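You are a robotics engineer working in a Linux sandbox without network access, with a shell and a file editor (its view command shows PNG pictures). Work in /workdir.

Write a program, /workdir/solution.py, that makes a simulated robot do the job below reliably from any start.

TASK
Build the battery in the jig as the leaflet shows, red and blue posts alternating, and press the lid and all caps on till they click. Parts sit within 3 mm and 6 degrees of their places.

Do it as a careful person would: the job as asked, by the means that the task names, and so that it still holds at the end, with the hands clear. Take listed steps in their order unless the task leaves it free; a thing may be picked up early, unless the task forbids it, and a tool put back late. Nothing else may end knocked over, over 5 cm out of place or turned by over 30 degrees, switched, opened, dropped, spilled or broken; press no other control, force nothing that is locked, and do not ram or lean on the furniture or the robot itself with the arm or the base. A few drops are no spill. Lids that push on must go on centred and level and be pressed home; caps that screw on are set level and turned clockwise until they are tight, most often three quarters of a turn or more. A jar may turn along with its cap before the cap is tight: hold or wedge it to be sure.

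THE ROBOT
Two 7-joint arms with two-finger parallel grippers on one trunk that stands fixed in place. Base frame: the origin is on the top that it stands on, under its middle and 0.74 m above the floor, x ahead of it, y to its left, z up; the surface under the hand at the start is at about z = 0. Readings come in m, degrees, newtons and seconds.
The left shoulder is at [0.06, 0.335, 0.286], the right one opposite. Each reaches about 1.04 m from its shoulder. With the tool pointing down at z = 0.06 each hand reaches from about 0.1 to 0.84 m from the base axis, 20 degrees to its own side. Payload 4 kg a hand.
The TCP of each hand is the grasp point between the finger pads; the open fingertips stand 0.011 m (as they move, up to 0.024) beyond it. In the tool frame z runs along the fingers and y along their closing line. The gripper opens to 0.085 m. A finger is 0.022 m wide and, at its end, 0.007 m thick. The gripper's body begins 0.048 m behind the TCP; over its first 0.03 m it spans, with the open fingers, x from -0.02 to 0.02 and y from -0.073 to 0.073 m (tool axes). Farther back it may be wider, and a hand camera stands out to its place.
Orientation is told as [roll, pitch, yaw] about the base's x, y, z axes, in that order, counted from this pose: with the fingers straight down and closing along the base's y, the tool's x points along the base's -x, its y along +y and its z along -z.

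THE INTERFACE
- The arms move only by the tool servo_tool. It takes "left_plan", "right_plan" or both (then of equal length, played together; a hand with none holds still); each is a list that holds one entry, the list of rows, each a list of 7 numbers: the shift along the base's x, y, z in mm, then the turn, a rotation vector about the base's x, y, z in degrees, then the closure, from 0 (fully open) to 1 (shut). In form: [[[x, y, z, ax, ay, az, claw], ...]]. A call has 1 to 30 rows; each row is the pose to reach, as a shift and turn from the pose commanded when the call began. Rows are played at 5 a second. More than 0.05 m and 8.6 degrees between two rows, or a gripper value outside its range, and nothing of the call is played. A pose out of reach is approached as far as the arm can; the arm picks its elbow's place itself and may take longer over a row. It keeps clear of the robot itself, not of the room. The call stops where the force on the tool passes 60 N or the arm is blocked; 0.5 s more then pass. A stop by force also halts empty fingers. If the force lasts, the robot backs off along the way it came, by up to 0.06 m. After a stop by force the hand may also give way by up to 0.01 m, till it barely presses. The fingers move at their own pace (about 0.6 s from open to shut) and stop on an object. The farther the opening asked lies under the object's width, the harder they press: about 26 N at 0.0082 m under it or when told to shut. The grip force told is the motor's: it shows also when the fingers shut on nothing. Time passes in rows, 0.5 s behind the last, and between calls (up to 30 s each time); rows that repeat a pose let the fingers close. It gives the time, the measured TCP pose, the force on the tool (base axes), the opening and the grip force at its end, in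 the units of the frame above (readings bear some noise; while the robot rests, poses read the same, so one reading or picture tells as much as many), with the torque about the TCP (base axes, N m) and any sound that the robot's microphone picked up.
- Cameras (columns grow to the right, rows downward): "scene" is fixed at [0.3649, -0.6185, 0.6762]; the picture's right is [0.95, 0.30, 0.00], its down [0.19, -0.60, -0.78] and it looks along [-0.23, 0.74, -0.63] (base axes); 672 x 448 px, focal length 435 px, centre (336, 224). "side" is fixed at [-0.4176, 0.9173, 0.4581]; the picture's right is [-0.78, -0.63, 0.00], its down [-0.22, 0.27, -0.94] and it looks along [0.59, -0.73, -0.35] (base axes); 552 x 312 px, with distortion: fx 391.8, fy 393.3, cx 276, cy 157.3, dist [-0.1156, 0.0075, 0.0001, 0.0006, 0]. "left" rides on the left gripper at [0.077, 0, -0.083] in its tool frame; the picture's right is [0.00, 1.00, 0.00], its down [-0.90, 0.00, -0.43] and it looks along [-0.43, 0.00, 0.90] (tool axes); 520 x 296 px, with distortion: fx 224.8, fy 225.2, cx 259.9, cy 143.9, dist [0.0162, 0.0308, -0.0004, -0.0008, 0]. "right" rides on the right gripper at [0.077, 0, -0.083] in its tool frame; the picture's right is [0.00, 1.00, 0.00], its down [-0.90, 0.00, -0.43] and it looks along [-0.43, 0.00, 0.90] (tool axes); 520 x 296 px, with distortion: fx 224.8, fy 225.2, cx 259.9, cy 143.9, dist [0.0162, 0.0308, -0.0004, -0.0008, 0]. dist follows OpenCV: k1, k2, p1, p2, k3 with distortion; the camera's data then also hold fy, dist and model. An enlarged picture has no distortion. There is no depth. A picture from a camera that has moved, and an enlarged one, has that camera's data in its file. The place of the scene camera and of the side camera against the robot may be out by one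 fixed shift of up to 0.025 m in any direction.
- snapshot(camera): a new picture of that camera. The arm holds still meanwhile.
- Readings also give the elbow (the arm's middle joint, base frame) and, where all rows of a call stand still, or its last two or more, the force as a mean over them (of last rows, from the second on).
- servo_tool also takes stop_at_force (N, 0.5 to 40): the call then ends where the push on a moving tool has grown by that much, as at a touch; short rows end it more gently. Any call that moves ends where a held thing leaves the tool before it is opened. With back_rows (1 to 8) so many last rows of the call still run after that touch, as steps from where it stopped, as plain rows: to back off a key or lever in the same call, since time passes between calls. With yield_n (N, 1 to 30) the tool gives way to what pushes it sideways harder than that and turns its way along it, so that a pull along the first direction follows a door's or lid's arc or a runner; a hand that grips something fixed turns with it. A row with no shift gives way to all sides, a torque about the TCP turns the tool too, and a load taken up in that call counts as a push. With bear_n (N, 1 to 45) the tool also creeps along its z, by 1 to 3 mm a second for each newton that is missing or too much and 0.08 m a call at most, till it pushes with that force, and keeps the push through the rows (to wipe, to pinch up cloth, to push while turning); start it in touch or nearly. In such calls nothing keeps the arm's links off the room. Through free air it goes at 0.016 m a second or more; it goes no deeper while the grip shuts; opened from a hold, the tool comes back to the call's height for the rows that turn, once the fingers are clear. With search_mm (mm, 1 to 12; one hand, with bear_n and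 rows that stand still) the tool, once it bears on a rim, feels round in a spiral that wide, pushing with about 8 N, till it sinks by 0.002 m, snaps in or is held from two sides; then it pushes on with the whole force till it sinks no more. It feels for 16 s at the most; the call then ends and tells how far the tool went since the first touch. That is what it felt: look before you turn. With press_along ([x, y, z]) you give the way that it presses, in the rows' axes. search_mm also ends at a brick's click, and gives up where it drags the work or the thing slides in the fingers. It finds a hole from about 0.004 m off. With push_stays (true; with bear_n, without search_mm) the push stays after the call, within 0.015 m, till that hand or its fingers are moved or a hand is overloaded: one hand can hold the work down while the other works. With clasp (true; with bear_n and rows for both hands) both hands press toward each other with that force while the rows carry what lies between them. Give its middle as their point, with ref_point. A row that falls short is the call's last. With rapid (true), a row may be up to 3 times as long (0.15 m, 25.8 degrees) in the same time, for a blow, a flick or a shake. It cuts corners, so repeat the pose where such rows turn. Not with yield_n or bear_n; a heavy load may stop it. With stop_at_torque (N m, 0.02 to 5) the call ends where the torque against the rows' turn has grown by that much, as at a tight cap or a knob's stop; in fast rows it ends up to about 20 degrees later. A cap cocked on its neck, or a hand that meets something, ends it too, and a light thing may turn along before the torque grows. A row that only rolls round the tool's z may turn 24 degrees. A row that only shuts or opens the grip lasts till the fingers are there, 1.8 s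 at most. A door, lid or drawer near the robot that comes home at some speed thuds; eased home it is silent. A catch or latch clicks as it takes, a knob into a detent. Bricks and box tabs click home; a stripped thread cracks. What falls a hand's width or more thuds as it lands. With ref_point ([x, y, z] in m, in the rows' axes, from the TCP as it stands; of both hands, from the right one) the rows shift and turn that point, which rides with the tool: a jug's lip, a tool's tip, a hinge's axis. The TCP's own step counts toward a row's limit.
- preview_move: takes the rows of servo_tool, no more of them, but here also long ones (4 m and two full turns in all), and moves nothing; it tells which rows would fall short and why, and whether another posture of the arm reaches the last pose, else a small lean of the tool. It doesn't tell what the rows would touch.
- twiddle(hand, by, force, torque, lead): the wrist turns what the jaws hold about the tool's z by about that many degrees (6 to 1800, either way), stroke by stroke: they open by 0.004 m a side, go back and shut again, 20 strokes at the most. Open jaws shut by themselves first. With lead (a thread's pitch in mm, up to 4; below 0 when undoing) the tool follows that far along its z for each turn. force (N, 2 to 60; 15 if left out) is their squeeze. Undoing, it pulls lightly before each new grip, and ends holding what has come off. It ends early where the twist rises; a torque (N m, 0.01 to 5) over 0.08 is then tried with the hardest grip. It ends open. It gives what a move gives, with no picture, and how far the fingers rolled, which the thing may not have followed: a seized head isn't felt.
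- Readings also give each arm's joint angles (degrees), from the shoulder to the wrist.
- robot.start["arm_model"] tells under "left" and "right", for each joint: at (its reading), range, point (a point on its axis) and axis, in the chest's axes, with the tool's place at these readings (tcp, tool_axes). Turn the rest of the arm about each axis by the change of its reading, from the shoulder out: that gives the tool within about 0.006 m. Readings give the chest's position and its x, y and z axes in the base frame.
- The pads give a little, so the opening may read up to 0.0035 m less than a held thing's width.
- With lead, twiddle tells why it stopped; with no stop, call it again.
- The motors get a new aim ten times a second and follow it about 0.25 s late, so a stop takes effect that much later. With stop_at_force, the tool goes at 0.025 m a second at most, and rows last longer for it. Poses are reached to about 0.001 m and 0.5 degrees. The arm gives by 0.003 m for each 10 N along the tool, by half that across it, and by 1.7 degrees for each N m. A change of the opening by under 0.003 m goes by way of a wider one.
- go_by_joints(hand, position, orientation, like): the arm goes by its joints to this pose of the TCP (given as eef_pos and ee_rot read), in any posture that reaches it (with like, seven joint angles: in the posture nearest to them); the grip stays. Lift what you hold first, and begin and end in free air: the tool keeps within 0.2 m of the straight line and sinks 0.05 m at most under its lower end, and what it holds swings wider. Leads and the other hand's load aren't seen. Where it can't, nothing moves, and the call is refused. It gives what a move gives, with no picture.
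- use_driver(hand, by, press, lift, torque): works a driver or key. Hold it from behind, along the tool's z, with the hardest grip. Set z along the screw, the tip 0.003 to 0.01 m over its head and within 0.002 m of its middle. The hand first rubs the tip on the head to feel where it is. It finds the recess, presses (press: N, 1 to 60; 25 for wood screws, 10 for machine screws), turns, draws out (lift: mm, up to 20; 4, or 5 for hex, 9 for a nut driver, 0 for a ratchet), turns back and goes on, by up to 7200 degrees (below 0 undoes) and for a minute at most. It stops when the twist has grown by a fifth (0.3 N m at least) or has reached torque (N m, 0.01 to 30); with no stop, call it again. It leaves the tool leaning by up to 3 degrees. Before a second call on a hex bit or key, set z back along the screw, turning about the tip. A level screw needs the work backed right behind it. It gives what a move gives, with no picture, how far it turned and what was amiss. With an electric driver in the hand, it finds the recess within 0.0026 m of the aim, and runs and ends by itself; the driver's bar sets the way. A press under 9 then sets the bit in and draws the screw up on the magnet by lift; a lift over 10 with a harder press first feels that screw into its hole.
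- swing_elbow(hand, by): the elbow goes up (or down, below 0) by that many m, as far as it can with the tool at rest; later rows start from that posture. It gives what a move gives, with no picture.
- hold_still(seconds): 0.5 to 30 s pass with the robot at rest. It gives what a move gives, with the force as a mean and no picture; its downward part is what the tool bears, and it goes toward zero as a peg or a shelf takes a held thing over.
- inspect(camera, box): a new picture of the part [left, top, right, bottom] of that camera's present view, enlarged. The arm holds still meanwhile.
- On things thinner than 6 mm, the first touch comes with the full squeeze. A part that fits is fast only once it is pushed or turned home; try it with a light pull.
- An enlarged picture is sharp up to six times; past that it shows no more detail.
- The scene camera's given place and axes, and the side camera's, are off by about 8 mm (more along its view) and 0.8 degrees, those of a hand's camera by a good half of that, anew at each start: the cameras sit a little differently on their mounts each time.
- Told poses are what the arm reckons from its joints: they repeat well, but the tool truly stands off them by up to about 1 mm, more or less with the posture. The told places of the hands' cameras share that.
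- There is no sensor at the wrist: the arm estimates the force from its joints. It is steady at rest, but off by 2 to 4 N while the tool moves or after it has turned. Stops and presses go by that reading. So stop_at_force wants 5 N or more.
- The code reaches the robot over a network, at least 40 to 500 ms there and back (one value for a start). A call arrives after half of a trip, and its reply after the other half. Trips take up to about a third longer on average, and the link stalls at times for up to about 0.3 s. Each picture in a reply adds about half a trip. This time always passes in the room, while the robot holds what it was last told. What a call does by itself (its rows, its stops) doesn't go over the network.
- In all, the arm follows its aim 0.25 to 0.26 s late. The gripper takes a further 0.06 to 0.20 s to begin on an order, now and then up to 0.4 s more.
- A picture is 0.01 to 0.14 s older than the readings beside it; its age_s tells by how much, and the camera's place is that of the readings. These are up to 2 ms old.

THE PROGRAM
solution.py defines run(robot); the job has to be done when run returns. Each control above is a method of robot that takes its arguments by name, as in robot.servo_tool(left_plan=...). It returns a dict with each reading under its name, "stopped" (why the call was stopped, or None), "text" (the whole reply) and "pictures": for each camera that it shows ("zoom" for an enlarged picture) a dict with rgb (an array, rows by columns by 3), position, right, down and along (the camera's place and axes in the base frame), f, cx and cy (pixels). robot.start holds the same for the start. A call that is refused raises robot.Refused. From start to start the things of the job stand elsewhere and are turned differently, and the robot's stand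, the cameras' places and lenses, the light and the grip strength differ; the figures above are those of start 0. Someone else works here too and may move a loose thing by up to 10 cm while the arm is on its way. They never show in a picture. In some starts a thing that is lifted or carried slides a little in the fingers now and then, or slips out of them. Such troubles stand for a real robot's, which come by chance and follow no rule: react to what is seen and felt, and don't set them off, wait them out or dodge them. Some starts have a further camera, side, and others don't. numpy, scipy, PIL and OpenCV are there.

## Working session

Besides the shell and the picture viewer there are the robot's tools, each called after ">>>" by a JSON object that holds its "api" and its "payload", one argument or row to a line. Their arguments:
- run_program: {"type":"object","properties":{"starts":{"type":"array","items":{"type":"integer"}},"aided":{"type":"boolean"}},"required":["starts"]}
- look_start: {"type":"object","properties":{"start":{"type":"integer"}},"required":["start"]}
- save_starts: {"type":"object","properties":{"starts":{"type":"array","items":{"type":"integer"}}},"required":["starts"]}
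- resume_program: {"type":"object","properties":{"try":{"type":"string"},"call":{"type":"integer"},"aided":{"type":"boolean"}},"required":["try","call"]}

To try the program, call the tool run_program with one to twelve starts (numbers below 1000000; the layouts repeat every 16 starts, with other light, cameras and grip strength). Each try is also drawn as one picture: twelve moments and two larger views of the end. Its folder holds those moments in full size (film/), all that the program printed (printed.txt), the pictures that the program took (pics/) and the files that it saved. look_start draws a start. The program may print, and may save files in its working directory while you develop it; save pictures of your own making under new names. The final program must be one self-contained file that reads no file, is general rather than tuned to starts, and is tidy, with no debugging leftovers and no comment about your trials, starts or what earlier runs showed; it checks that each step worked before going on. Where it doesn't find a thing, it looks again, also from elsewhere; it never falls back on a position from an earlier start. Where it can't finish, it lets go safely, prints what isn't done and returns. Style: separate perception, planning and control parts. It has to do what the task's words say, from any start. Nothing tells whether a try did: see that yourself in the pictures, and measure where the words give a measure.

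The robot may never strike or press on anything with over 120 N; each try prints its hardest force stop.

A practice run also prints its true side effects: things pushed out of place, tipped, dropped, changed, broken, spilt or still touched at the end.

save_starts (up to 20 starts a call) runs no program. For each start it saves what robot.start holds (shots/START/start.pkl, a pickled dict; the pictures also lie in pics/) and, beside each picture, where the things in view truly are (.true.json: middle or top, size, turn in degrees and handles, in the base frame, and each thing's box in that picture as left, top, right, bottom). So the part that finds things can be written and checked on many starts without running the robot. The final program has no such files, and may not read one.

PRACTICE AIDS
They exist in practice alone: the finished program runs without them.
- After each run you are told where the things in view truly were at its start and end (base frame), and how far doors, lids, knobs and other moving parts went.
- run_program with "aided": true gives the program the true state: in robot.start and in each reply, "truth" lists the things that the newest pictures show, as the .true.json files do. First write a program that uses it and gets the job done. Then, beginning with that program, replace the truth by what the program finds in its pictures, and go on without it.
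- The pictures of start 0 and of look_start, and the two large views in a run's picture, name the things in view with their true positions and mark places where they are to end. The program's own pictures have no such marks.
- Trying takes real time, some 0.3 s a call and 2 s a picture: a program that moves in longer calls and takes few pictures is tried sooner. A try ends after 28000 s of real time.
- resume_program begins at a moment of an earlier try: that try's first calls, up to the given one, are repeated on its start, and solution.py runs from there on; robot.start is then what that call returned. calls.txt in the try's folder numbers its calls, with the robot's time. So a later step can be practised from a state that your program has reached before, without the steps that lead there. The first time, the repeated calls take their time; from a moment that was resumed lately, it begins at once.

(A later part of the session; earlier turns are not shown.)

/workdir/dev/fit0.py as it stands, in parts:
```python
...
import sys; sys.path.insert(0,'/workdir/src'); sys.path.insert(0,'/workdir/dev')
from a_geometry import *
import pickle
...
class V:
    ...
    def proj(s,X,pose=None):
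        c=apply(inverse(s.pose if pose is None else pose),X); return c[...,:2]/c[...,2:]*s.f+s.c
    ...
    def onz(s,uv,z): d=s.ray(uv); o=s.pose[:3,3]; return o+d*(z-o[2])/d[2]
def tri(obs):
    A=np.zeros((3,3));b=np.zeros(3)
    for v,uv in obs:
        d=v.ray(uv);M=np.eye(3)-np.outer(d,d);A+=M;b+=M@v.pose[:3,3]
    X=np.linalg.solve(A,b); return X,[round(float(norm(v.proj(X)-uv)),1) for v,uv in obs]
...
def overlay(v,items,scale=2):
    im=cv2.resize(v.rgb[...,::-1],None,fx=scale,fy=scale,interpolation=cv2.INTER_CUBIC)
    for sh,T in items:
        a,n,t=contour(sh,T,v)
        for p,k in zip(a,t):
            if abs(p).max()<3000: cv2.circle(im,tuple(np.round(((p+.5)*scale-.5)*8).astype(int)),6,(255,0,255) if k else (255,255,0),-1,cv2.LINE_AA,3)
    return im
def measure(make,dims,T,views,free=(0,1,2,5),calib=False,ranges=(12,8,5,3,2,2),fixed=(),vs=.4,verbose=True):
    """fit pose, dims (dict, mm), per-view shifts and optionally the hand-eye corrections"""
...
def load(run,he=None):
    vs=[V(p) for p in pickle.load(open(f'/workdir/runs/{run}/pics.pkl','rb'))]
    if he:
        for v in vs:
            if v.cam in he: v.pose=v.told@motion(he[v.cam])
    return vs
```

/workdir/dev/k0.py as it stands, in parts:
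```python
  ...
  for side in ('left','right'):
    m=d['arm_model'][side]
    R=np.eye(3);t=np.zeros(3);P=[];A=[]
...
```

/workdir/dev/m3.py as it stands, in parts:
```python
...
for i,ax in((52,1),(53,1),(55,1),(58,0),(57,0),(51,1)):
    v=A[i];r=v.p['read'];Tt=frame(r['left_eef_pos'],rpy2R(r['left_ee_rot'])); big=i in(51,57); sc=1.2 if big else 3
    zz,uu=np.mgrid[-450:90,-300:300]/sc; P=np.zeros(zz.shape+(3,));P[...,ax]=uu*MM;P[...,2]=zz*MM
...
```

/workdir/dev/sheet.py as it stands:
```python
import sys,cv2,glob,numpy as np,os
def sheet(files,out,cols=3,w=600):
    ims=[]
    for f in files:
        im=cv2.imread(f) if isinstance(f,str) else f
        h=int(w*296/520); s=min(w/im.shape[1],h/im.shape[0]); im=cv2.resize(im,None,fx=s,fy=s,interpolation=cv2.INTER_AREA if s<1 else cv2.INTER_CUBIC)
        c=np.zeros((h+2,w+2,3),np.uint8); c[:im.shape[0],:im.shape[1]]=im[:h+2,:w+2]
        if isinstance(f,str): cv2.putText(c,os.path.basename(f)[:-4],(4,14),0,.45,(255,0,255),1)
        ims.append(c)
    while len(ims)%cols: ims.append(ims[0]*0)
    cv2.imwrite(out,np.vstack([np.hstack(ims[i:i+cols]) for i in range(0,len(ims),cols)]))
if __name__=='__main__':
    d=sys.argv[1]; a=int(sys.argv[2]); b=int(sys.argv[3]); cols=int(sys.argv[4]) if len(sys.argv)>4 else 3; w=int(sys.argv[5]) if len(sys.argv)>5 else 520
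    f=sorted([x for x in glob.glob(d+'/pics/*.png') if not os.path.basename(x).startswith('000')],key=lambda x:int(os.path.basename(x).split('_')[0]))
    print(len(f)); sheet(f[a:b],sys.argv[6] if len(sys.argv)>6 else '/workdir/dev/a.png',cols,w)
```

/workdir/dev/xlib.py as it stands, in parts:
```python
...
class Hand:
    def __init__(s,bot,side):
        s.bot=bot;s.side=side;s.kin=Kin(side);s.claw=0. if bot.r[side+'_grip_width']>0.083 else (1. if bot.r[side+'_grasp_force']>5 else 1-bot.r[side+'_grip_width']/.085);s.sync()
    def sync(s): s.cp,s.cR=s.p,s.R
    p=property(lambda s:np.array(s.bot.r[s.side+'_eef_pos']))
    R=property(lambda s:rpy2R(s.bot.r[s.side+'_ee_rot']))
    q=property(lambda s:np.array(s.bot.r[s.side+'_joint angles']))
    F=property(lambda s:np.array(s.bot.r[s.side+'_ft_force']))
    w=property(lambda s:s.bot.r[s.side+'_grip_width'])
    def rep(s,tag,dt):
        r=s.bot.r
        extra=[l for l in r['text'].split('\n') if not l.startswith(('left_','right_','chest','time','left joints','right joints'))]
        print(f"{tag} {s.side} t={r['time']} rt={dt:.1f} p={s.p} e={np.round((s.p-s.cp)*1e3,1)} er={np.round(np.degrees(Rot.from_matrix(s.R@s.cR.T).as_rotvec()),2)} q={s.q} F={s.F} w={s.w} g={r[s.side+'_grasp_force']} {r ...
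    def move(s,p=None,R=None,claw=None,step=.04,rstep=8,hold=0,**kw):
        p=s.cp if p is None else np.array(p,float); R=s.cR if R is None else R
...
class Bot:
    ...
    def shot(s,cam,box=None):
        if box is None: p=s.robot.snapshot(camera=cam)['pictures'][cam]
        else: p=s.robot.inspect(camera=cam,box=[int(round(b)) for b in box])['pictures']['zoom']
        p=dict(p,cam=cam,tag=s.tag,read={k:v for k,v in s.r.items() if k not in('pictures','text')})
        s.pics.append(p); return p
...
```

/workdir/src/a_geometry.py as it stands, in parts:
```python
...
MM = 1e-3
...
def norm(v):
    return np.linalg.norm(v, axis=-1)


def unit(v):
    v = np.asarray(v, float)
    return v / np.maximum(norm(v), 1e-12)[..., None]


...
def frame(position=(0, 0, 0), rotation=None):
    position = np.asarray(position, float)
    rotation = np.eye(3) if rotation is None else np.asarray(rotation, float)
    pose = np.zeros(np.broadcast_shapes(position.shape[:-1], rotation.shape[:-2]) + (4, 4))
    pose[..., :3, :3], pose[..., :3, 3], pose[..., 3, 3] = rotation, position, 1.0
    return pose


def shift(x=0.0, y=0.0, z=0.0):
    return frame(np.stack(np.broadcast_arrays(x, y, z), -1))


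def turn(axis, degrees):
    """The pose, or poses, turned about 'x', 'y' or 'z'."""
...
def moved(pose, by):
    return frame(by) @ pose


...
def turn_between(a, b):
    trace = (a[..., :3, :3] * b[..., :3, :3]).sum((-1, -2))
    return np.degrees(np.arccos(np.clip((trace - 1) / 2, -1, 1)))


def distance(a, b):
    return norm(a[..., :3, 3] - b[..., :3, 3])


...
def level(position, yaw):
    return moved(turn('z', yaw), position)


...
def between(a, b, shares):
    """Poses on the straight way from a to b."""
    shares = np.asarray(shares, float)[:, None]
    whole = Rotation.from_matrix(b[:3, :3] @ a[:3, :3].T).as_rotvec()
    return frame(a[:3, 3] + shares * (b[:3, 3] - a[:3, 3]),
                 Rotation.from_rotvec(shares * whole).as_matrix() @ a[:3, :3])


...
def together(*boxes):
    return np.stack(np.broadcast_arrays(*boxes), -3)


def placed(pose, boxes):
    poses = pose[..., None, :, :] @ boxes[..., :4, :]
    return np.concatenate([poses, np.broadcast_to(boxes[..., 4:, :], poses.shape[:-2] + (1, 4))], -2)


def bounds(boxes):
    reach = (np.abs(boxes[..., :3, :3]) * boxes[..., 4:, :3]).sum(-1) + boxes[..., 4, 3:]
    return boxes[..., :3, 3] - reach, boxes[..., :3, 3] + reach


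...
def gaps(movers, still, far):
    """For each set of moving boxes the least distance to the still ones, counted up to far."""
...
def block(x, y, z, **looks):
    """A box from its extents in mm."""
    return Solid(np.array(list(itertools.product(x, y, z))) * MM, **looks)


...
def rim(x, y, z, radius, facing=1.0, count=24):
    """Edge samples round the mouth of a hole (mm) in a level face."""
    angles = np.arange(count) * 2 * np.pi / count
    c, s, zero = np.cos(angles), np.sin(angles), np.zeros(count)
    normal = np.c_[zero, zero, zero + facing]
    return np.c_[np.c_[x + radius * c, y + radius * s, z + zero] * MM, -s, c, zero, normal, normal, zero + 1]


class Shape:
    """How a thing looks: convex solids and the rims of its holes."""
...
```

View /workdir/dev/a.png

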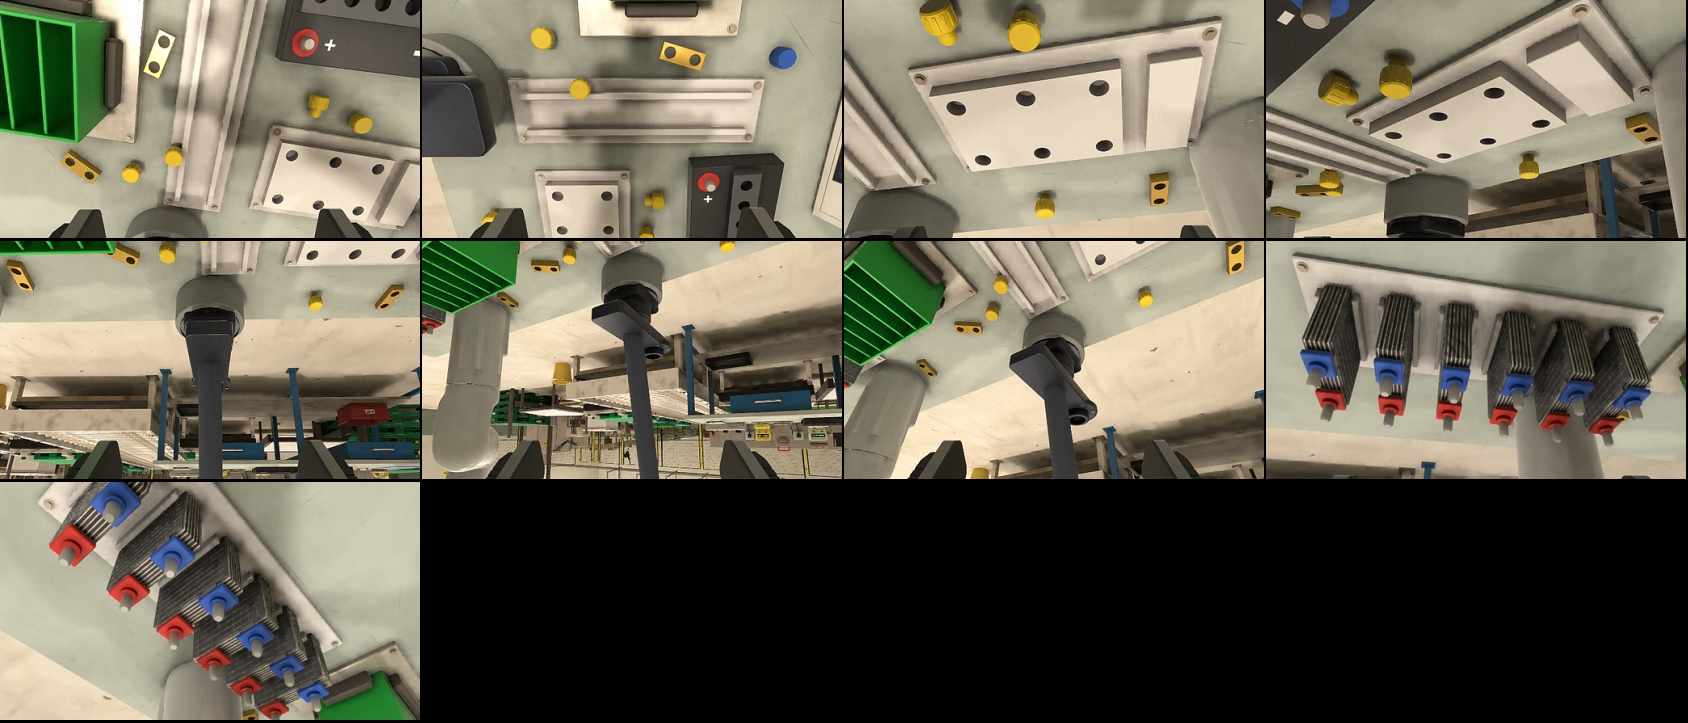

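```bash
cd /workdir && cat > src/d_planning.py <<'E'
# ======================================================================================================
# Planning
# ======================================================================================================

class Chain:
    """One arm with its elbow at the top. A posture lists azimuth, shoulder, elbow, twist, bend and roll."""

    UPPER, FORE, HAND = 0.4208, 0.3143, 0.3095
    LOW = np.array([-150, -25, 15, -110, 12, -170])
    HIGH = np.array([150, 115, 142, 110, 112, 170])
    PACE = np.array([30, 30, 40, 45, 45, 45])

    def __init__(self, shoulder):
        self.shoulder = shoulder
        self.outward = np.sign(shoulder[1])
        self.column = placed(frame(shoulder * [1, 1, 0]), COLUMN)
        self.parked = self.hovering(75 * self.outward, 0.42, 0.35)

    def hovering(self, azimuth, radius, height, lean=0.0, roll=0.0):
        """Tool poses round the arm's base; without a roll the camera is on the outer side."""
        return (frame(self.shoulder * [1, 1, 0]) @ turn('z', azimuth) @ shift(radius, 0, height)
                @ turn('z', roll) @ turn('x', 180) @ turn('y', lean))

    def posture(self, tool):
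        wrist = tool[..., :3, 3] - self.HAND * tool[..., :3, 2] - self.shoulder
        fold = (norm(wrist) ** 2 - self.UPPER ** 2 - self.FORE ** 2) / (2 * self.UPPER * self.FORE)
        elbow = np.arccos(np.clip(fold, -1, 1))
        shoulder = (np.arctan2(norm(wrist[..., :2]), wrist[..., 2])
                    - np.arctan2(self.FORE * np.sin(elbow), self.UPPER + self.FORE * np.cos(elbow)))
        azimuth = np.arctan2(wrist[..., 1], wrist[..., 0])
        hand = turn('y', -np.degrees(shoulder + elbow)) @ turn('z', -np.degrees(azimuth)) @ tool
        twist = np.arctan2(hand[..., 1, 2], hand[..., 0, 2])
        bend = np.arccos(np.clip(hand[..., 2, 2], -1, 1))
        roll = np.arctan2(-hand[..., 2, 1], hand[..., 2, 0])
        return np.degrees(np.stack([azimuth, shoulder, elbow, twist, bend, roll], -1))

    def forward(self, posture):
        """The elbow's place and the tool's pose."""
        azimuth, shoulder, elbow, twist, bend, roll = np.moveaxis(posture, -1, 0)
        upper = frame(self.shoulder) @ turn('z', azimuth) @ turn('y', shoulder) @ shift(z=self.UPPER)
        fore = upper @ turn('y', elbow) @ shift(z=self.FORE)
        tool = fore @ turn('z', twist) @ turn('y', bend) @ shift(z=self.HAND) @ turn('z', roll + 180)
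        return upper[..., :3, 3], tool

    def slack(self, posture):
        return np.minimum(posture - self.LOW, self.HIGH - posture).min(-1)

    def seconds(self, a, b):
        return norm((a - b) / self.PACE)

    def links(self, elbow, tool):
        wrist = tool[..., :3, 3] - self.HAND * tool[..., :3, 2]
        return together(rod(self.shoulder, elbow, 0.07), rod(elbow, wrist, 0.06))

    def body(self, tool):
        """All boxes of the arm with an open hand."""
        elbow, _ = self.forward(self.posture(tool))
        return np.concatenate([self.column, self.links(elbow, tool), placed(tool, hand_boxes(OPEN, 0.0))])


class Space:
    """The room that one arm has among the obstacles."""

    ROOMY = 0.035
    CRUISE = 0.07

    def __init__(self, chain, obstacles):
        self.chain, self.obstacles = chain, obstacles

    def clearance(self, tools, hand, far):
        """How far the arm keeps from everything at each tool pose; below zero where it cannot be."""
        postures = self.chain.posture(tools)
        hand = placed(tools, hand)
        links = self.chain.links(self.chain.forward(postures)[0], tools)
        able = (self.chain.slack(postures) > 0) & (bounds(hand)[0][..., 2].min(1) > 0)
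        least = np.full(len(tools), -1.0)
        least[able] = np.minimum(gaps(hand[able], np.concatenate([self.obstacles, self.chain.column]), far),
                                 gaps(links[able], self.obstacles, far))
        return least

    def leg(self, a, b, step):
        return self.chain.forward(np.linspace(a, b, int(np.abs(b - a).max() / step) + 3))[1]

    def leg_cost(self, a, b, hand, allowed):
        tools = self.leg(a, b, 2.0)[1:-1]
        clear = self.clearance(tools, hand, self.ROOMY)
        if clear.min() < allowed:
            return np.inf
        low = np.minimum(bounds(placed(tools, hand))[0][..., 2].min(1) / self.CRUISE, 1)
        return 0.2 + self.chain.seconds(a, b) * (1 + np.mean(25 * (1 - clear / self.ROOMY) ** 2 + 8 * (1 - low)))

    def waypoints(self, start, goal):
        """Poses over both ends of a way, and high ones all round the arm's base."""
        poses = []
        for end in (start, goal):
            away = unit((end[:3, 3] - self.chain.shoulder) * [1, 1, 0])
            for up, out in itertools.product((0.0, 0.04, 0.09, 0.16, 0.26), (-0.07, 0.0, 0.07)):
                poses += [moved(end, up * UP + out * away)] if up or out else []
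            poses += [end @ shift(z=-back) for back in (0.05, 0.11)]
        for roll in self.chain.posture(np.array([start, goal]))[:, 5]:
            for radius, height in ((0.32, 0.2), (0.38, 0.36)):
                poses += list(self.chain.hovering(np.arange(-100, 101, 25), radius, height, roll=-roll))
        return np.array(poses)

    def route(self, start, goal, hand):
        """Closely spaced tool poses along a clear way, or None."""
        poses = np.concatenate([[start, goal], self.waypoints(start, goal)])
        clear = self.clearance(poses, hand, self.ROOMY)
        allowed = np.clip(clear[:2].min() - MM, -0.02, 0)
        nodes = self.chain.posture(poses[(clear > 0) | (np.arange(len(poses)) < 2)])
        costs = 0.2 + self.chain.seconds(nodes[:, None], nodes[None])
        known = set()
        while True:
            total, towards = dijkstra(costs, indices=1, return_predecessors=True)
            if not np.isfinite(total[0]):
                return None
            legs = [(0, towards[0])]
            while legs[-1][1] != 1:
                legs.append((legs[-1][1], towards[legs[-1][1]]))
            if known.issuperset(legs):
                return np.concatenate([self.leg(nodes[a], nodes[b], 0.5) for a, b in legs])
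            for a, b in set(legs) - known:
                costs[a, b] = costs[b, a] = self.leg_cost(nodes[a], nodes[b], hand, allowed)
                known |= {(a, b), (b, a)}
E
cat > src/b_models.py <<'E'
# ======================================================================================================
# Models of the robot and of the things (sizes in mm)
# ======================================================================================================

OPEN = 0.085
COLUMN = together(rod(np.array([0, 0, -0.05]), [0, 0, 0.22], 0.052), rod(np.array([0, 0, 0.27]), [0, 0, 0.29], 0.075),
                  box((-80, 0), (-35, 35), (0, 75), 4))
MAST = together(rod(np.array([0, 0, -0.05]), [0, 0, 0.04], 0.052), box((-100, 78), (-30, 30), (95, 110), 4),
                rod(np.array([0, 0, 0.1]), [-0.2, 0, 0.7], 0.04))


def fingertip(width):
    """How far the fingertips stand beyond the TCP at this opening."""
    return (np.sqrt(57.05 ** 2 - (width / MM / 2 - 5.1) ** 2) - 32.7) * MM


def hand_boxes(width, spare):
    """The hand in the tool's frame, with fingers anywhere from this width to that much more on each side."""
    tip, inner = fingertip(width) / MM, width / MM / 2
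    outer = inner + spare / MM
    knuckle = outer + 31
    linkage = np.maximum(knuckle, 69)
    fingers = [piece for s in (-1, 1) for piece in (
        box((-11, 11), (s * inner, s * (outer + 7.5)), (tip - 38, tip), 0.6),
        box((-11, 11), (s * inner, s * (outer + 13.5)), (tip - 42, tip - 6.5), 0.8))]
    return together(
        *fingers,
        box((-18, 18), (-knuckle, knuckle), (-90, tip - 42), 2),
        box((-20, 20), (-(knuckle + linkage) / 2, (knuckle + linkage) / 2), (-90, tip - 56), 2),
        box((-20, 20), (-linkage, linkage), (-102, tip - 74), 3),
        box((-56, 36), (-36, 36), (-140, -80), 3),
        box((36, 100), (-14, 14), (-125, -77), 4),
        box((30, 76), (-44, 44), (-164, -132), 9),
        rod(np.array([0, 0, -0.31]), [0, 0, -0.15], 0.052))
E
cat > dev/probe.py <<'E'
import sys; sys.path.insert(0,'/workdir/dev')
for f in ('a_geometry','b_models','d_planning'): exec(open(f'/workdir/src/{f}.py').read())
import pickle,time
np.set_printoptions(precision=4,suppress=True,linewidth=170)
DOWN=np.diag([-1.,1,-1])
class A:
    def __init__(s,robot,side):
        s.robot=robot;s.side=side; m=robot.start['arm_model'][side]['point']
        s.chain=Chain(np.add(robot.start['chest position'],[*m[0][:2],m[1][2]])); s.read(robot.start); s.claw=0.
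    def read(s,r):
        s.r=r; s.tool=frame(r[s.side+'_eef_pos'],Rotation.from_euler('xyz',r[s.side+'_ee_rot'],degrees=True).as_matrix()@DOWN); s.elbow=np.array(r[s.side+'_elbow'])
        s.dev=s.chain.forward(s.chain.posture(s.tool))[0]-s.elbow
        extra=[l for l in r['text'].split('\n') if not l.startswith(('left_','right_','chest','time','left joints','right joints'))]
        print(s.side,r['time'],s.tool[:3,3],r[s.side+'_joint angles'],s.chain.posture(s.tool).round(),'dev',s.dev,r['stopped'],extra)
    def rows(s,P,st=.045,rs=8):
        e=np.r_[0,np.cumsum(np.maximum(distance(P[1:],P[:-1])/st,turn_between(P[1:],P[:-1])/rs))]
        n=int(np.ceil(e[-1]*1.1))+1; u=np.r_[(np.arange(n-1)+.5)/(n-1),1]
        return P[np.minimum(np.searchsorted(e,u*e[-1]),len(P)-1)]
    def plan(s,P): return {s.side+'_plan':[np.c_[(P[:,:3,3]-s.tool[:3,3])*1e3,Rotation.from_matrix(P[:,:3,:3]@s.tool[:3,:3].T).as_rotvec(degrees=True),np.full(len(P),s.claw)].tolist()]}
    def follow(s,P):
        P=s.rows(P)
        for c in np.array_split(P,(len(P)-1)//20+1): s.read(s.robot.servo_tool(**s.plan(c)))
        print('  err',(s.tool[:3,3]-P[-1][:3,3])*1e3,turn_between(s.tool,P[-1]).round(2))
    def swing(s):
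        print('swing')
        try: s.read(s.robot.swing_elbow(hand=s.side,by=.3))
        except s.robot.Refused as e: print('refused',e)
    def joints(s,T):
        q=s.chain.posture(T); m=s.chain.outward
        try: s.read(s.robot.go_by_joints(hand=s.side,position=T[:3,3].tolist(),orientation=Rotation.from_matrix(T[:3,:3]@DOWN).as_euler('xyz',degrees=True).tolist(),like=[-m*q[0],q[1],0.,q[2],m*q[3],q[4],m*q[5]]))
        except s.robot.Refused as e: print('refused',e)
def run(robot):
    sys.stdout=open('log.txt','w',buffering=1)
    arms=[A(robot,'left'),A(robot,'right')]; pics=[]; truth={}
    def shot(a,tag,box=(0,0,520,296)):
        r=robot.inspect(camera=a.side,box=[int(round(b)) for b in box]); p=dict(r['pictures']['zoom'],cam=a.side,tag=tag,tool=a.tool); pics.append(p)
        T=r.get('truth',[]); T=T['things'] if isinstance(T,dict) else T
        for t in T: truth[(t['name'],tuple(np.round(t['centre'],2)))]=t
    slab=together(box((200,900),(-1500,1500),(0,290)),box((-500,900),(-1500,1500),(0,150)))
    def go(a,T,obst=slab):
        o=arms[1-arms.index(a)]; t=time.process_time()
        sp=Space(a.chain,np.concatenate([obst,MAST,o.chain.body(o.tool)]))
        if sp.clearance(T[None],hand_boxes(OPEN,0.),.02)[0]<=0: print('blocked',T[:3,3]); return False
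        P=sp.route(a.tool,T,hand_boxes(OPEN,0.)); print('route cpu',round(time.process_time()-t,2))
        if P is None: print('NO ROUTE'); return False
        a.follow(P); return True
    for a in arms:
        if a.tool[2,3]<.345: a.follow(between(a.tool,moved(a.tool,UP*(.35-a.tool[2,3])),np.linspace(0,1,20)))
        if norm(a.dev)>.02: a.swing()
    for a in sorted(arms,key=lambda a:-a.tool[1,3]*a.chain.outward): go(a,a.chain.parked)
    for a in arms:
        m=a.chain.outward
        for az,r,l in [(100,.42,12),(60,.42,12),(20,.42,12),(-20,.42,12),(-55,.42,12),(-75,.27,12),(-25,.27,12),(25,.27,12),(75,.27,12),(120,.27,0)]:
            if go(a,a.chain.hovering(az*m,r,.345,l)): shot(a,'sweep')
        go(a,a.chain.parked)
    pickle.dump(pics,open('pics.pkl','wb')); pickle.dump(list(truth.values()),open('truth.pkl','wb')); print(len(truth))
E
cat > solution.py <<'E'
import sys; sys.path.insert(0,'/workdir/dev')
from probe import run
E
```

```text
(no output)
```

>>> {"api": "run_program", "payload": {
  "starts": [13],
  "aided": true
}}

```text
start 13: the program ran to its end; ended at 88 s after 49 calls; force stops 0; side effects: none; picture: runs/010_start13/film.png
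truly, at the start (base frame, m): plate group middle [0.17, 0.31, 0.05], turned -90.0 degrees; plate group middle [0.17, 0.262, 0.05], turned -90.0 degrees; plate group middle [0.17, 0.214, 0.05], turned -90.0 degrees; plate group middle [0.17, 0.166, 0.05], turned -90.0 degrees; plate group middle [0.17, 0.118, 0.05], turned -90.0 degrees; plate group middle [0.17, 0.07, 0.05], turned -90.0 degrees; cell link middle [0.295, -0.335, 0.005], turned 68.0 degrees; cell link middle [0.078, -0.14, 0.005], turned 63.0 degrees; cell link middle [0.219, 0.019, 0.01], turned -45.0 degrees; cell link middle [0.022, -0.145, 0.005], turned -113.0 degrees; cell link middle [0.302, 0.06, 0.005], turned -51.0 degrees; battery lid middle [0.392, -0.447, 0.02], turned 19.0 degrees; vent cap middle [0.237, -0.362, 0.011], turned -156.0 degrees; vent cap middle [0.135, -0.274, 0.017], turned 97.0 degrees; vent cap middle [0.022, -0.4, 0.011], turned -32.0 degrees; vent cap middle [0.267, -0.469, 0.011], turned 129.0 degrees
truly, at the end (base frame, m): plate group middle [0.17, 0.31, 0.05], turned -90.0 degrees; plate group middle [0.17, 0.262, 0.05], turned -90.0 degrees; plate group middle [0.17, 0.214, 0.05], turned -90.0 degrees; plate group middle [0.17, 0.166, 0.05], turned -90.0 degrees; plate group middle [0.17, 0.118, 0.05], turned -90.0 degrees; plate group middle [0.17, 0.07, 0.05], turned -90.0 degrees; cell link middle [0.295, -0.335, 0.005], turned 68.0 degrees; cell link middle [0.078, -0.14, 0.005], turned 63.0 degrees; cell link middle [0.219, 0.019, 0.01], turned -45.0 degrees; cell link middle [0.022, -0.145, 0.005], turned -113.0 degrees; cell link middle [0.302, 0.06, 0.005], turned -51.0 degrees; battery lid middle [0.392, -0.447, 0.02], turned 19.0 degrees;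 vent cap middle [0.237, -0.362, 0.011], turned -156.0 degrees; vent cap middle [0.135, -0.274, 0.017], turned 97.0 degrees; vent cap middle [0.022, -0.4, 0.011], turned -32.0 degrees; vent cap middle [0.267, -0.469, 0.011], turned 129.0 degrees
```

```bash
cd /workdir && cat runs/010*/log.txt | sed 's/  */ /g; s/None \[\]//' | cut -c1-260 | head -60
```

```text
left 0.0 [0.4509 0.0888 0.2801] [13.1, 24.6, -27.9, 83.3, 11.6, 75.0, 138.0] [-32. 22. 84. 0. 74. 148.] dev [-0.0352 -0.0496 0.0062] 
right 0.0 [ 0.3698 -0.2734 0.3589] [115.3, -28.0, 72.1, 98.2, 26.6, 90.9, 135.2] [ 10. 0. 97. -0. 83. -170.] dev [-0.0885 0.1694 0.0465] 
left 1.3 [0.4505 0.0882 0.3504] [13.4, 22.8, -28.7, 72.8, 10.7, 86.9, 139.1] [-32. 20. 74. -0. 86. 148.] dev [-0.0337 -0.0453 0.0057] 
 err [-0.4 -0.6 0.4] 0.17
swing
left 3.0 [0.4506 0.0882 0.35 ] [28.9, 20.4, -4.1, 73.5, 1.4, 86.1, 147.1] [-32. 20. 74. -0. 86. 148.] dev [-0.0071 -0.0106 0.0006] None ['left hand out of reach, approached as far as the arm can: row 1']
swing
right 5.2 [ 0.3699 -0.2734 0.3588] [89.0, -5.0, 74.7, 98.3, 4.8, 83.0, 165.1] [ 10. 0. 97. -0. 83. -170.] dev [-0.0075 0.0303 0.0005] None ['right hand out of reach, approached as far as the arm can: row 1']
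route cpu 0.01
right 9.8 [ 0.3671 -0.5351 0.3577] [28.2, 26.2, 95.1, 90.5, -26.5, 91.8, 114.8] [-34. 8. 89. 0. 83. -82.] dev [-0.1281 -0.1115 0.0427] 
right 14.1 [ 0.1685 -0.7354 0.3502] [-25.5, 40.4, 98.6, 82.5, -40.6, 101.7, 42.5] [-75. 15. 81. 0. 85. -0.] dev [-0.2169 0.025 0.0898] 
 err [-0.204 0.2888 0.2 ] 0.62
route cpu 0.01
left 18.9 [0.4629 0.5051 0.3503] [-2.7, 18.5, 30.6, 78.2, -9.4, 86.0, 80.9] [24. 18. 77. -0. 85. 72.] dev [-0.0194 0.0377 0.0029] 
left 23.2 [0.1689 0.7356 0.3503] [-31.6, 22.1, 65.5, 82.6, -20.2, 88.1, 20.9] [75. 15. 81. -0. 84. -0.] dev [-0.1072 0.0103 0.0194] 
 err [ 0.196 -0.0888 0.3 ] 0.3
route cpu 0.01
left 25.9 [-0.012 0.7441 0.345 ] [-36.7, 13.5, 79.0, 95.7, -16.9, 70.2, 18.1] [100. 6. 94. 0. 68. -1.] dev [-0.0847 -0.0252 0.0111] 
 err [ 0.9322 0.4807 -0. ] 0.32
route cpu 0.01
left 29.5 [0.269 0.6931 0.345 ] [-4.5, 9.1, 65.9, 95.9, -11.1, 68.5, 12.2] [60. 6. 94. -0. 67. 0.] dev [-0.0502 0.0233 0.0042] 
 err [-1. -0.6307 0. ] 0.22
route cpu 0.01
left 32.5 [0.4548 0.4734 0.3454] [22.2, 7.4, 48.6, 94.9, -6.8, 68.5, 7.7] [20. 6. 94. 1. 68. -0.] dev [-0.0133 0.0309 0.0018] 
 err [ 0.1291 -0.2485 0.4 ] 0.56
route cpu 0.01
left 35.5 [0.4547 0.1861 0.345 ] [43.0, 6.3, 26.5, 94.6, -3.8, 68.0, 3.9] [-20. 6. 94. -0. 68. -0.] dev [ 0.0041 0.0129 -0.0001] 
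 err [ 0.0291 -0.2515 -0. ] 0.34
route cpu 0.01
left 38.9 [ 0.3018 -0.0136 0.3443] [65.1, 6.1, 11.8, 94.5, -1.6, 67.5, 1.9] [-55. 6. 94. 0. 68. 0.] dev [0.0028 0.0007 0. ] 
 err [ 0.8979 0.4439 -0.7 ] 0.1
route cpu 0.01
left 41.9 [0.1298 0.069 0.3451] [77.3, -14.7, 2.3, 113.0, 0.2, 69.5, -0.1] [-74. -15. 113. -1. 70. 1.] dev [-0.0106 -0.0026 -0.0001] 
 err [-0.0811 -0.2 0.1 ] 0.44
route cpu 0.01
left 44.5 [0.3042 0.2164 0.3457] [56.0, -17.0, 21.6, 113.4, 8.6, 70.5, -11.5] [-25. -15. 113. -0. 70. 0.] dev [-0.0344 -0.0581 0.0037] 
 err [-0.5031 0.5069 0.7 ] 0.28
route cpu 0.01
left 47.1 [0.3046 0.4442 0.3447] [34.5, -22.5, 37.7, 113.8, 19.0, 73.9, -26.3] [ 25. -14. 113. 0. 70. -0.] dev [ 0.0309 -0.1392 0.0172] 
 err [-0.1031 0.0931 -0.3 ] 0.18
route cpu 0.01
left 50.0 [0.1295 0.5901 0.3442] [8.5, -32.2, 44.8, 113.9, 30.3, 81.8, -43.9] [ 75. -14. 113. 0. 70. -0.] dev [ 0.19 -0.1409 0.0493] 
 err [-0.3811 -0.7 -0.8 ] 0.33
route cpu 0.01
left 52.7 [-0.0746 0.5636 0.3455] [-14.0, -39.1, 56.9, 106.2, 32.3, 96.4, -51.6] [120. -6. 105. -0. 81. 0.] dev [0.2773 0.0182 0.0883] 
 err [ 0.4 -0.2269 0.5 ] 0.36
route cpu 0.01
left 55.5 [0.1692 0.736 0.35 ] [55.2, -38.6, 88.5, 82.5, 38.8, 97.1, -36.8] [75. 15. 81. 0. 84. -0.] dev [ 0.1666 -0.1125 0.0729] 
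 err [ 0.496 0.3112 -0. ] 0.37
route cpu 0.01
right 57.5 [-0.013 -0.7435 0.3448] [-37.4, 36.1, 107.5, 96.1, -43.2, 86.4, 45.0] [-100. 6. 94. 0. 67. -0.] dev [-0.2008 0.1214 0.0823] 
 err [-0.0678 0.1193 -0.2 ] 0.42
route cpu 0.01
right 60.4 [ 0.2706 -0.6934 0.3442] [0.2, 40.4, 110.6, 95.4, -46.6, 91.0, 48.3] [-60. 7. 94. -0. 68. 0.] dev [-0.2527 -0.0285 0.1016] 
 err [ 0.6 0.3307 -0.8 ] 0.36
route cpu 0.01
right 63.2 [ 0.4546 -0.4744 0.3454] [37.9, 44.6, 115.0, 95.7, -50.7, 95.7, 52.5] [-20. 6. 94. -0. 68. 0.] dev [-0.2022 -0.1886 0.1229] 
 err [-0.0709 -0.7515 0.4 ] 0.28
route cpu 0.01
right 66.0 [ 0.4544 -0.1859 0.3454] [76.8, 46.5, 116.8, 95.7, -52.4, 98.1, 54.5] [20. 6. 94. 0. 68. -0.] dev [-0.0418 -0.2824 0.1329] 
```

```bash
cd /workdir && tail -22 runs/010*/log.txt | grep -v "err\|cpu" | sed 's/  */ /g; s/None \[\]//' | cut -c1-300; python3 dev/sheet.py runs/010_start13 0 20 4 420
```

```text
right 68.7 [0.3013 0.0131 0.345 ] [112.1, 46.2, 116.3, 95.5, -51.6, 97.4, 53.7] [55. 6. 94. -1. 68. 1.] dev [ 0.1284 -0.2529 0.1309] 
right 73.6 [ 0.1297 -0.0694 0.3457] [120.0, -19.3, 30.1, 113.7, 13.3, 71.6, -18.0] [ 75. -15. 113. 0. 70. -1.] dev [-0.101 0.012 0.0088] 
right 76.3 [ 0.3046 -0.2157 0.3445] [97.1, -26.9, 43.0, 113.7, 24.2, 77.1, -34.4] [ 24. -14. 113. 1. 70. -1.] dev [-0.1234 0.1417 0.0309] 
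right 78.9 [ 0.3041 -0.4442 0.3449] [67.2, -37.6, 44.4, 114.3, 35.2, 86.5, -52.6] [-25. -15. 113. -0. 69. 0.] dev [-0.0073 0.282 0.0703] 
right 81.5 [ 0.1303 -0.5904 0.345 ] [33.8, -47.4, 42.4, 113.6, 41.6, 98.7, -67.3] [-75. -14. 113. 0. 70. -0.] dev [0.2242 0.2766 0.1195] 
right 84.2 [-0.0751 -0.5637 0.345 ] [-5.8, -46.1, 53.5, 106.0, 36.6, 103.1, -61.7] [-120. -6. 105. -0. 81. 0.] dev [0.3188 0.0121 0.1235] 
right 87.8 [ 0.1689 -0.7358 0.3497] [55.8, -44.8, 80.0, 82.9, 44.9, 101.8, -43.0] [-75. 15. 81. 0. 84. -0.] dev [0.1825 0.143 0.1035] 
16
20
```

View /workdir/dev/a.png

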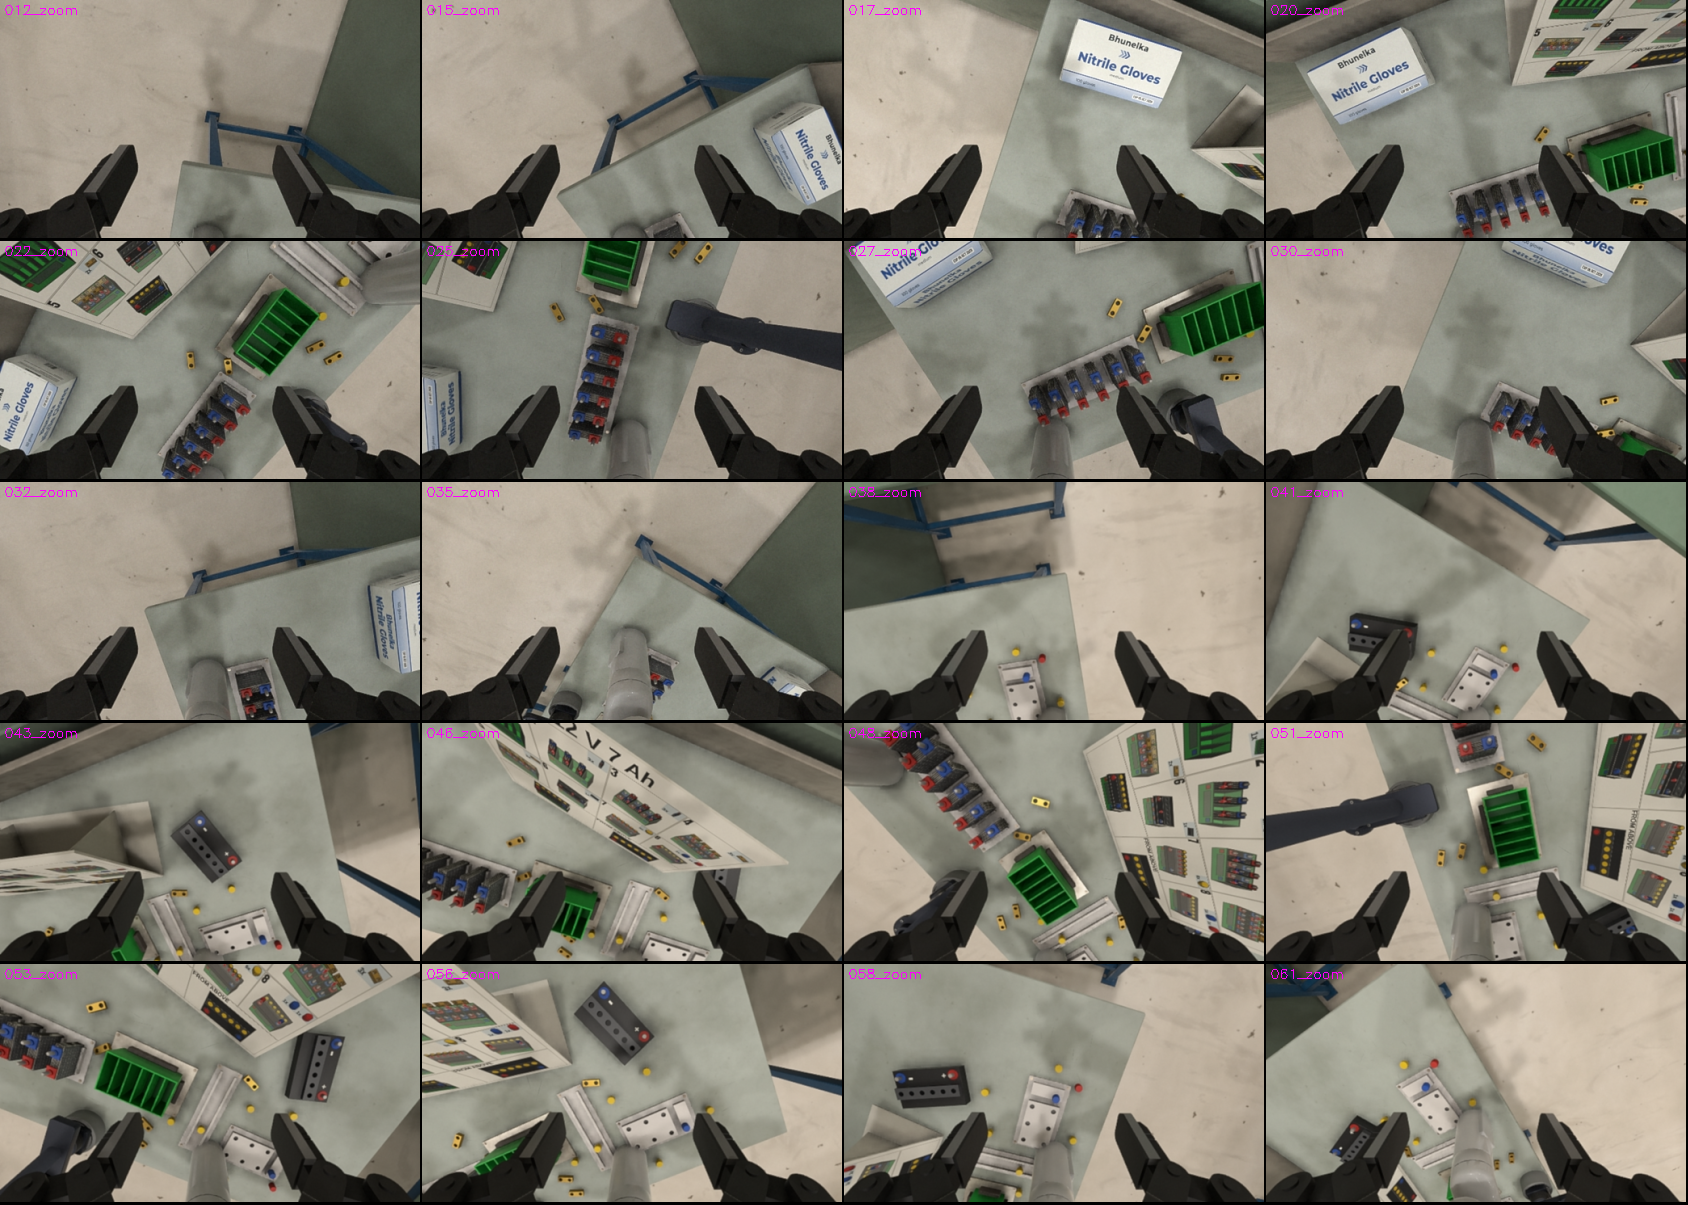

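```bash
cd /workdir && cat > dev/m4.py <<'E'
from fit0 import *
he=pickle.load(open('/workdir/dev/he006.pkl','rb'))
vs=load('006_start2',he if isinstance(he,dict) else he[0])
S=dict(spacing=3*MM)
def lt(a,b,h,c,d,e,z): return Shape([block((-a,a),(-b,b),(0,h),**S),block((-c,c),(d,e),(h,z),**S),block((-c,c),(-e,-d),(h,z),**S)])
V1=[vs[i] for i in (14,15,24,25,30,31,32)]
T1,d1,*_=measure(lt,dict(a=125,b=34,h=6,c=112.5,d=16,e=22,z=14),level([.18,-.025,0],0),V1,free=(0,1,5),ranges=(4,3,2,2,2),fixed=('h',))
def ct(a,b,h,c,y0,y1,z,c2,y2,y3,z2,hx,hy,hp,r): return Shape([block((-a,a),(-b,b),(0,h),**S),block((-c,c),(y0,y1),(h,z),**S),block((-c2,c2),(y2,y3),(h,z2),**S)],[rim(sx*hx,hy+k*hp,z,r) for sx in(-1,1) for k in(-1,0,1)])
T2,d2,*_=measure(ct,dict(a=55,b=97,h=6,c=40,y0=-36,y1=85,z=16,c2=40,y2=-85,y3=-54,z2=16,hx=25,hy=25,hp=46,r=6),level([.119,-.191,0],0),V1,free=(0,1,5),ranges=(12,10,8,6,4,3,2,2,2),fixed=('h',))
ims=[overlay(vs[i],[(lt(**d1),T1),(ct(**d2),T2)]) for i in (14,15,24,25)]
# label on the front wall
for v in vs[:8]+vs[46:51]+load('004_start11',pickle.load(open('/workdir/dev/he004.pkl','rb')))[:9]:
    if v.pose[0,3]<.14:
        cy=.15 if v in vs else .2
        y,z=np.meshgrid(np.linspace(.08,-.08,641),np.linspace(.09,0,361)); uv=v.proj(np.stack([0*y+.2-.0434,y+cy,z],-1)).astype(np.float32)
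        ims.append(cv2.remap(v.rgb[...,::-1],uv,None,cv2.INTER_CUBIC)); print(v.pose[:3,3])
sheet(ims[:6],'/workdir/dev/a.png',2,640)
ws=load('010_start13')
s=520/420
P=lambda k,x,y:(ws[k],np.array([(x%422)*s,(y%241)*s]))
print('leaflet top right',tri([P(13,789,862),P(13,789,862)] if 0 else [P(13,789,862),P(12,128,872)]))
print('bottom left',tri([P(3,1513,85),P(4,134,339),P(5,492,310),P(14,1083,774),P(6,1076,253)]))
print('bottom right',tri([P(16,256,1057),P(17,571,1062),P(15,1582,871)]))
print('top left',tri([P(13,479,733),P(2,1192,148)]))
for k,x,y in ((12,170,775),(12,305,747),(2,1140,10),(2,1250,57),(17,780,1020)): print('ledge foot',ws[k].onz(P(k,x,y)[1],0))
E
python3 dev/m4.py
```

```text
n 2321 med 0.28 pos [179.7582 -25.2048   0.    ] yaw -0.07 z [0. 0. 1.] off rms [0.09 0.21 0.18]
{'a': 124.25, 'b': 33.72, 'h': 6.0, 'c': 111.72, 'd': 15.59, 'e': 21.61, 'z': 13.72} {}
n 2745 med 0.12 pos [ 119.2959 -190.124     0.    ] yaw -0.14 z [0. 0. 1.] off rms [0.17 0.24 0.17]
{'a': 53.05, 'b': 97.61, 'h': 6.0, 'c': 40.18, 'y0': -38.58, 'y1': 85.89, 'z': 17.04, 'c2': 39.94, 'y2': -86.47, 'y3': -55.83, 'z2': 16.65, 'hx': 27.61, 'hy': 23.68, 'hp': 48.19, 'r': 6.31} {}
[0.1207 0.215  0.2841]
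[0.1359 0.1622 0.2839]
leaflet top right (array([ 0.4798, -0.3729,  0.2396]), [21.8, 22.4])
bottom left (array([0.4409, 0.084 , 0.0092]), [6.2, 4.4, 5.0, 22.2, 7.2])
bottom right (array([ 0.3659, -0.3043, -0.0254]), [9.8, 0.7, 9.4])
top left (array([0.4866, 0.1457, 0.0608]), [19.8, 17.3])
ledge foot [ 0.582  -0.4261  0.    ]
ledge foot [ 0.5328 -0.7299  0.    ]
ledge foot [0.6931 0.3609 0.    ]
ledge foot [0.6904 0.0814 0.    ]
ledge foot [ 0.2449 -0.7973  0.    ]
```

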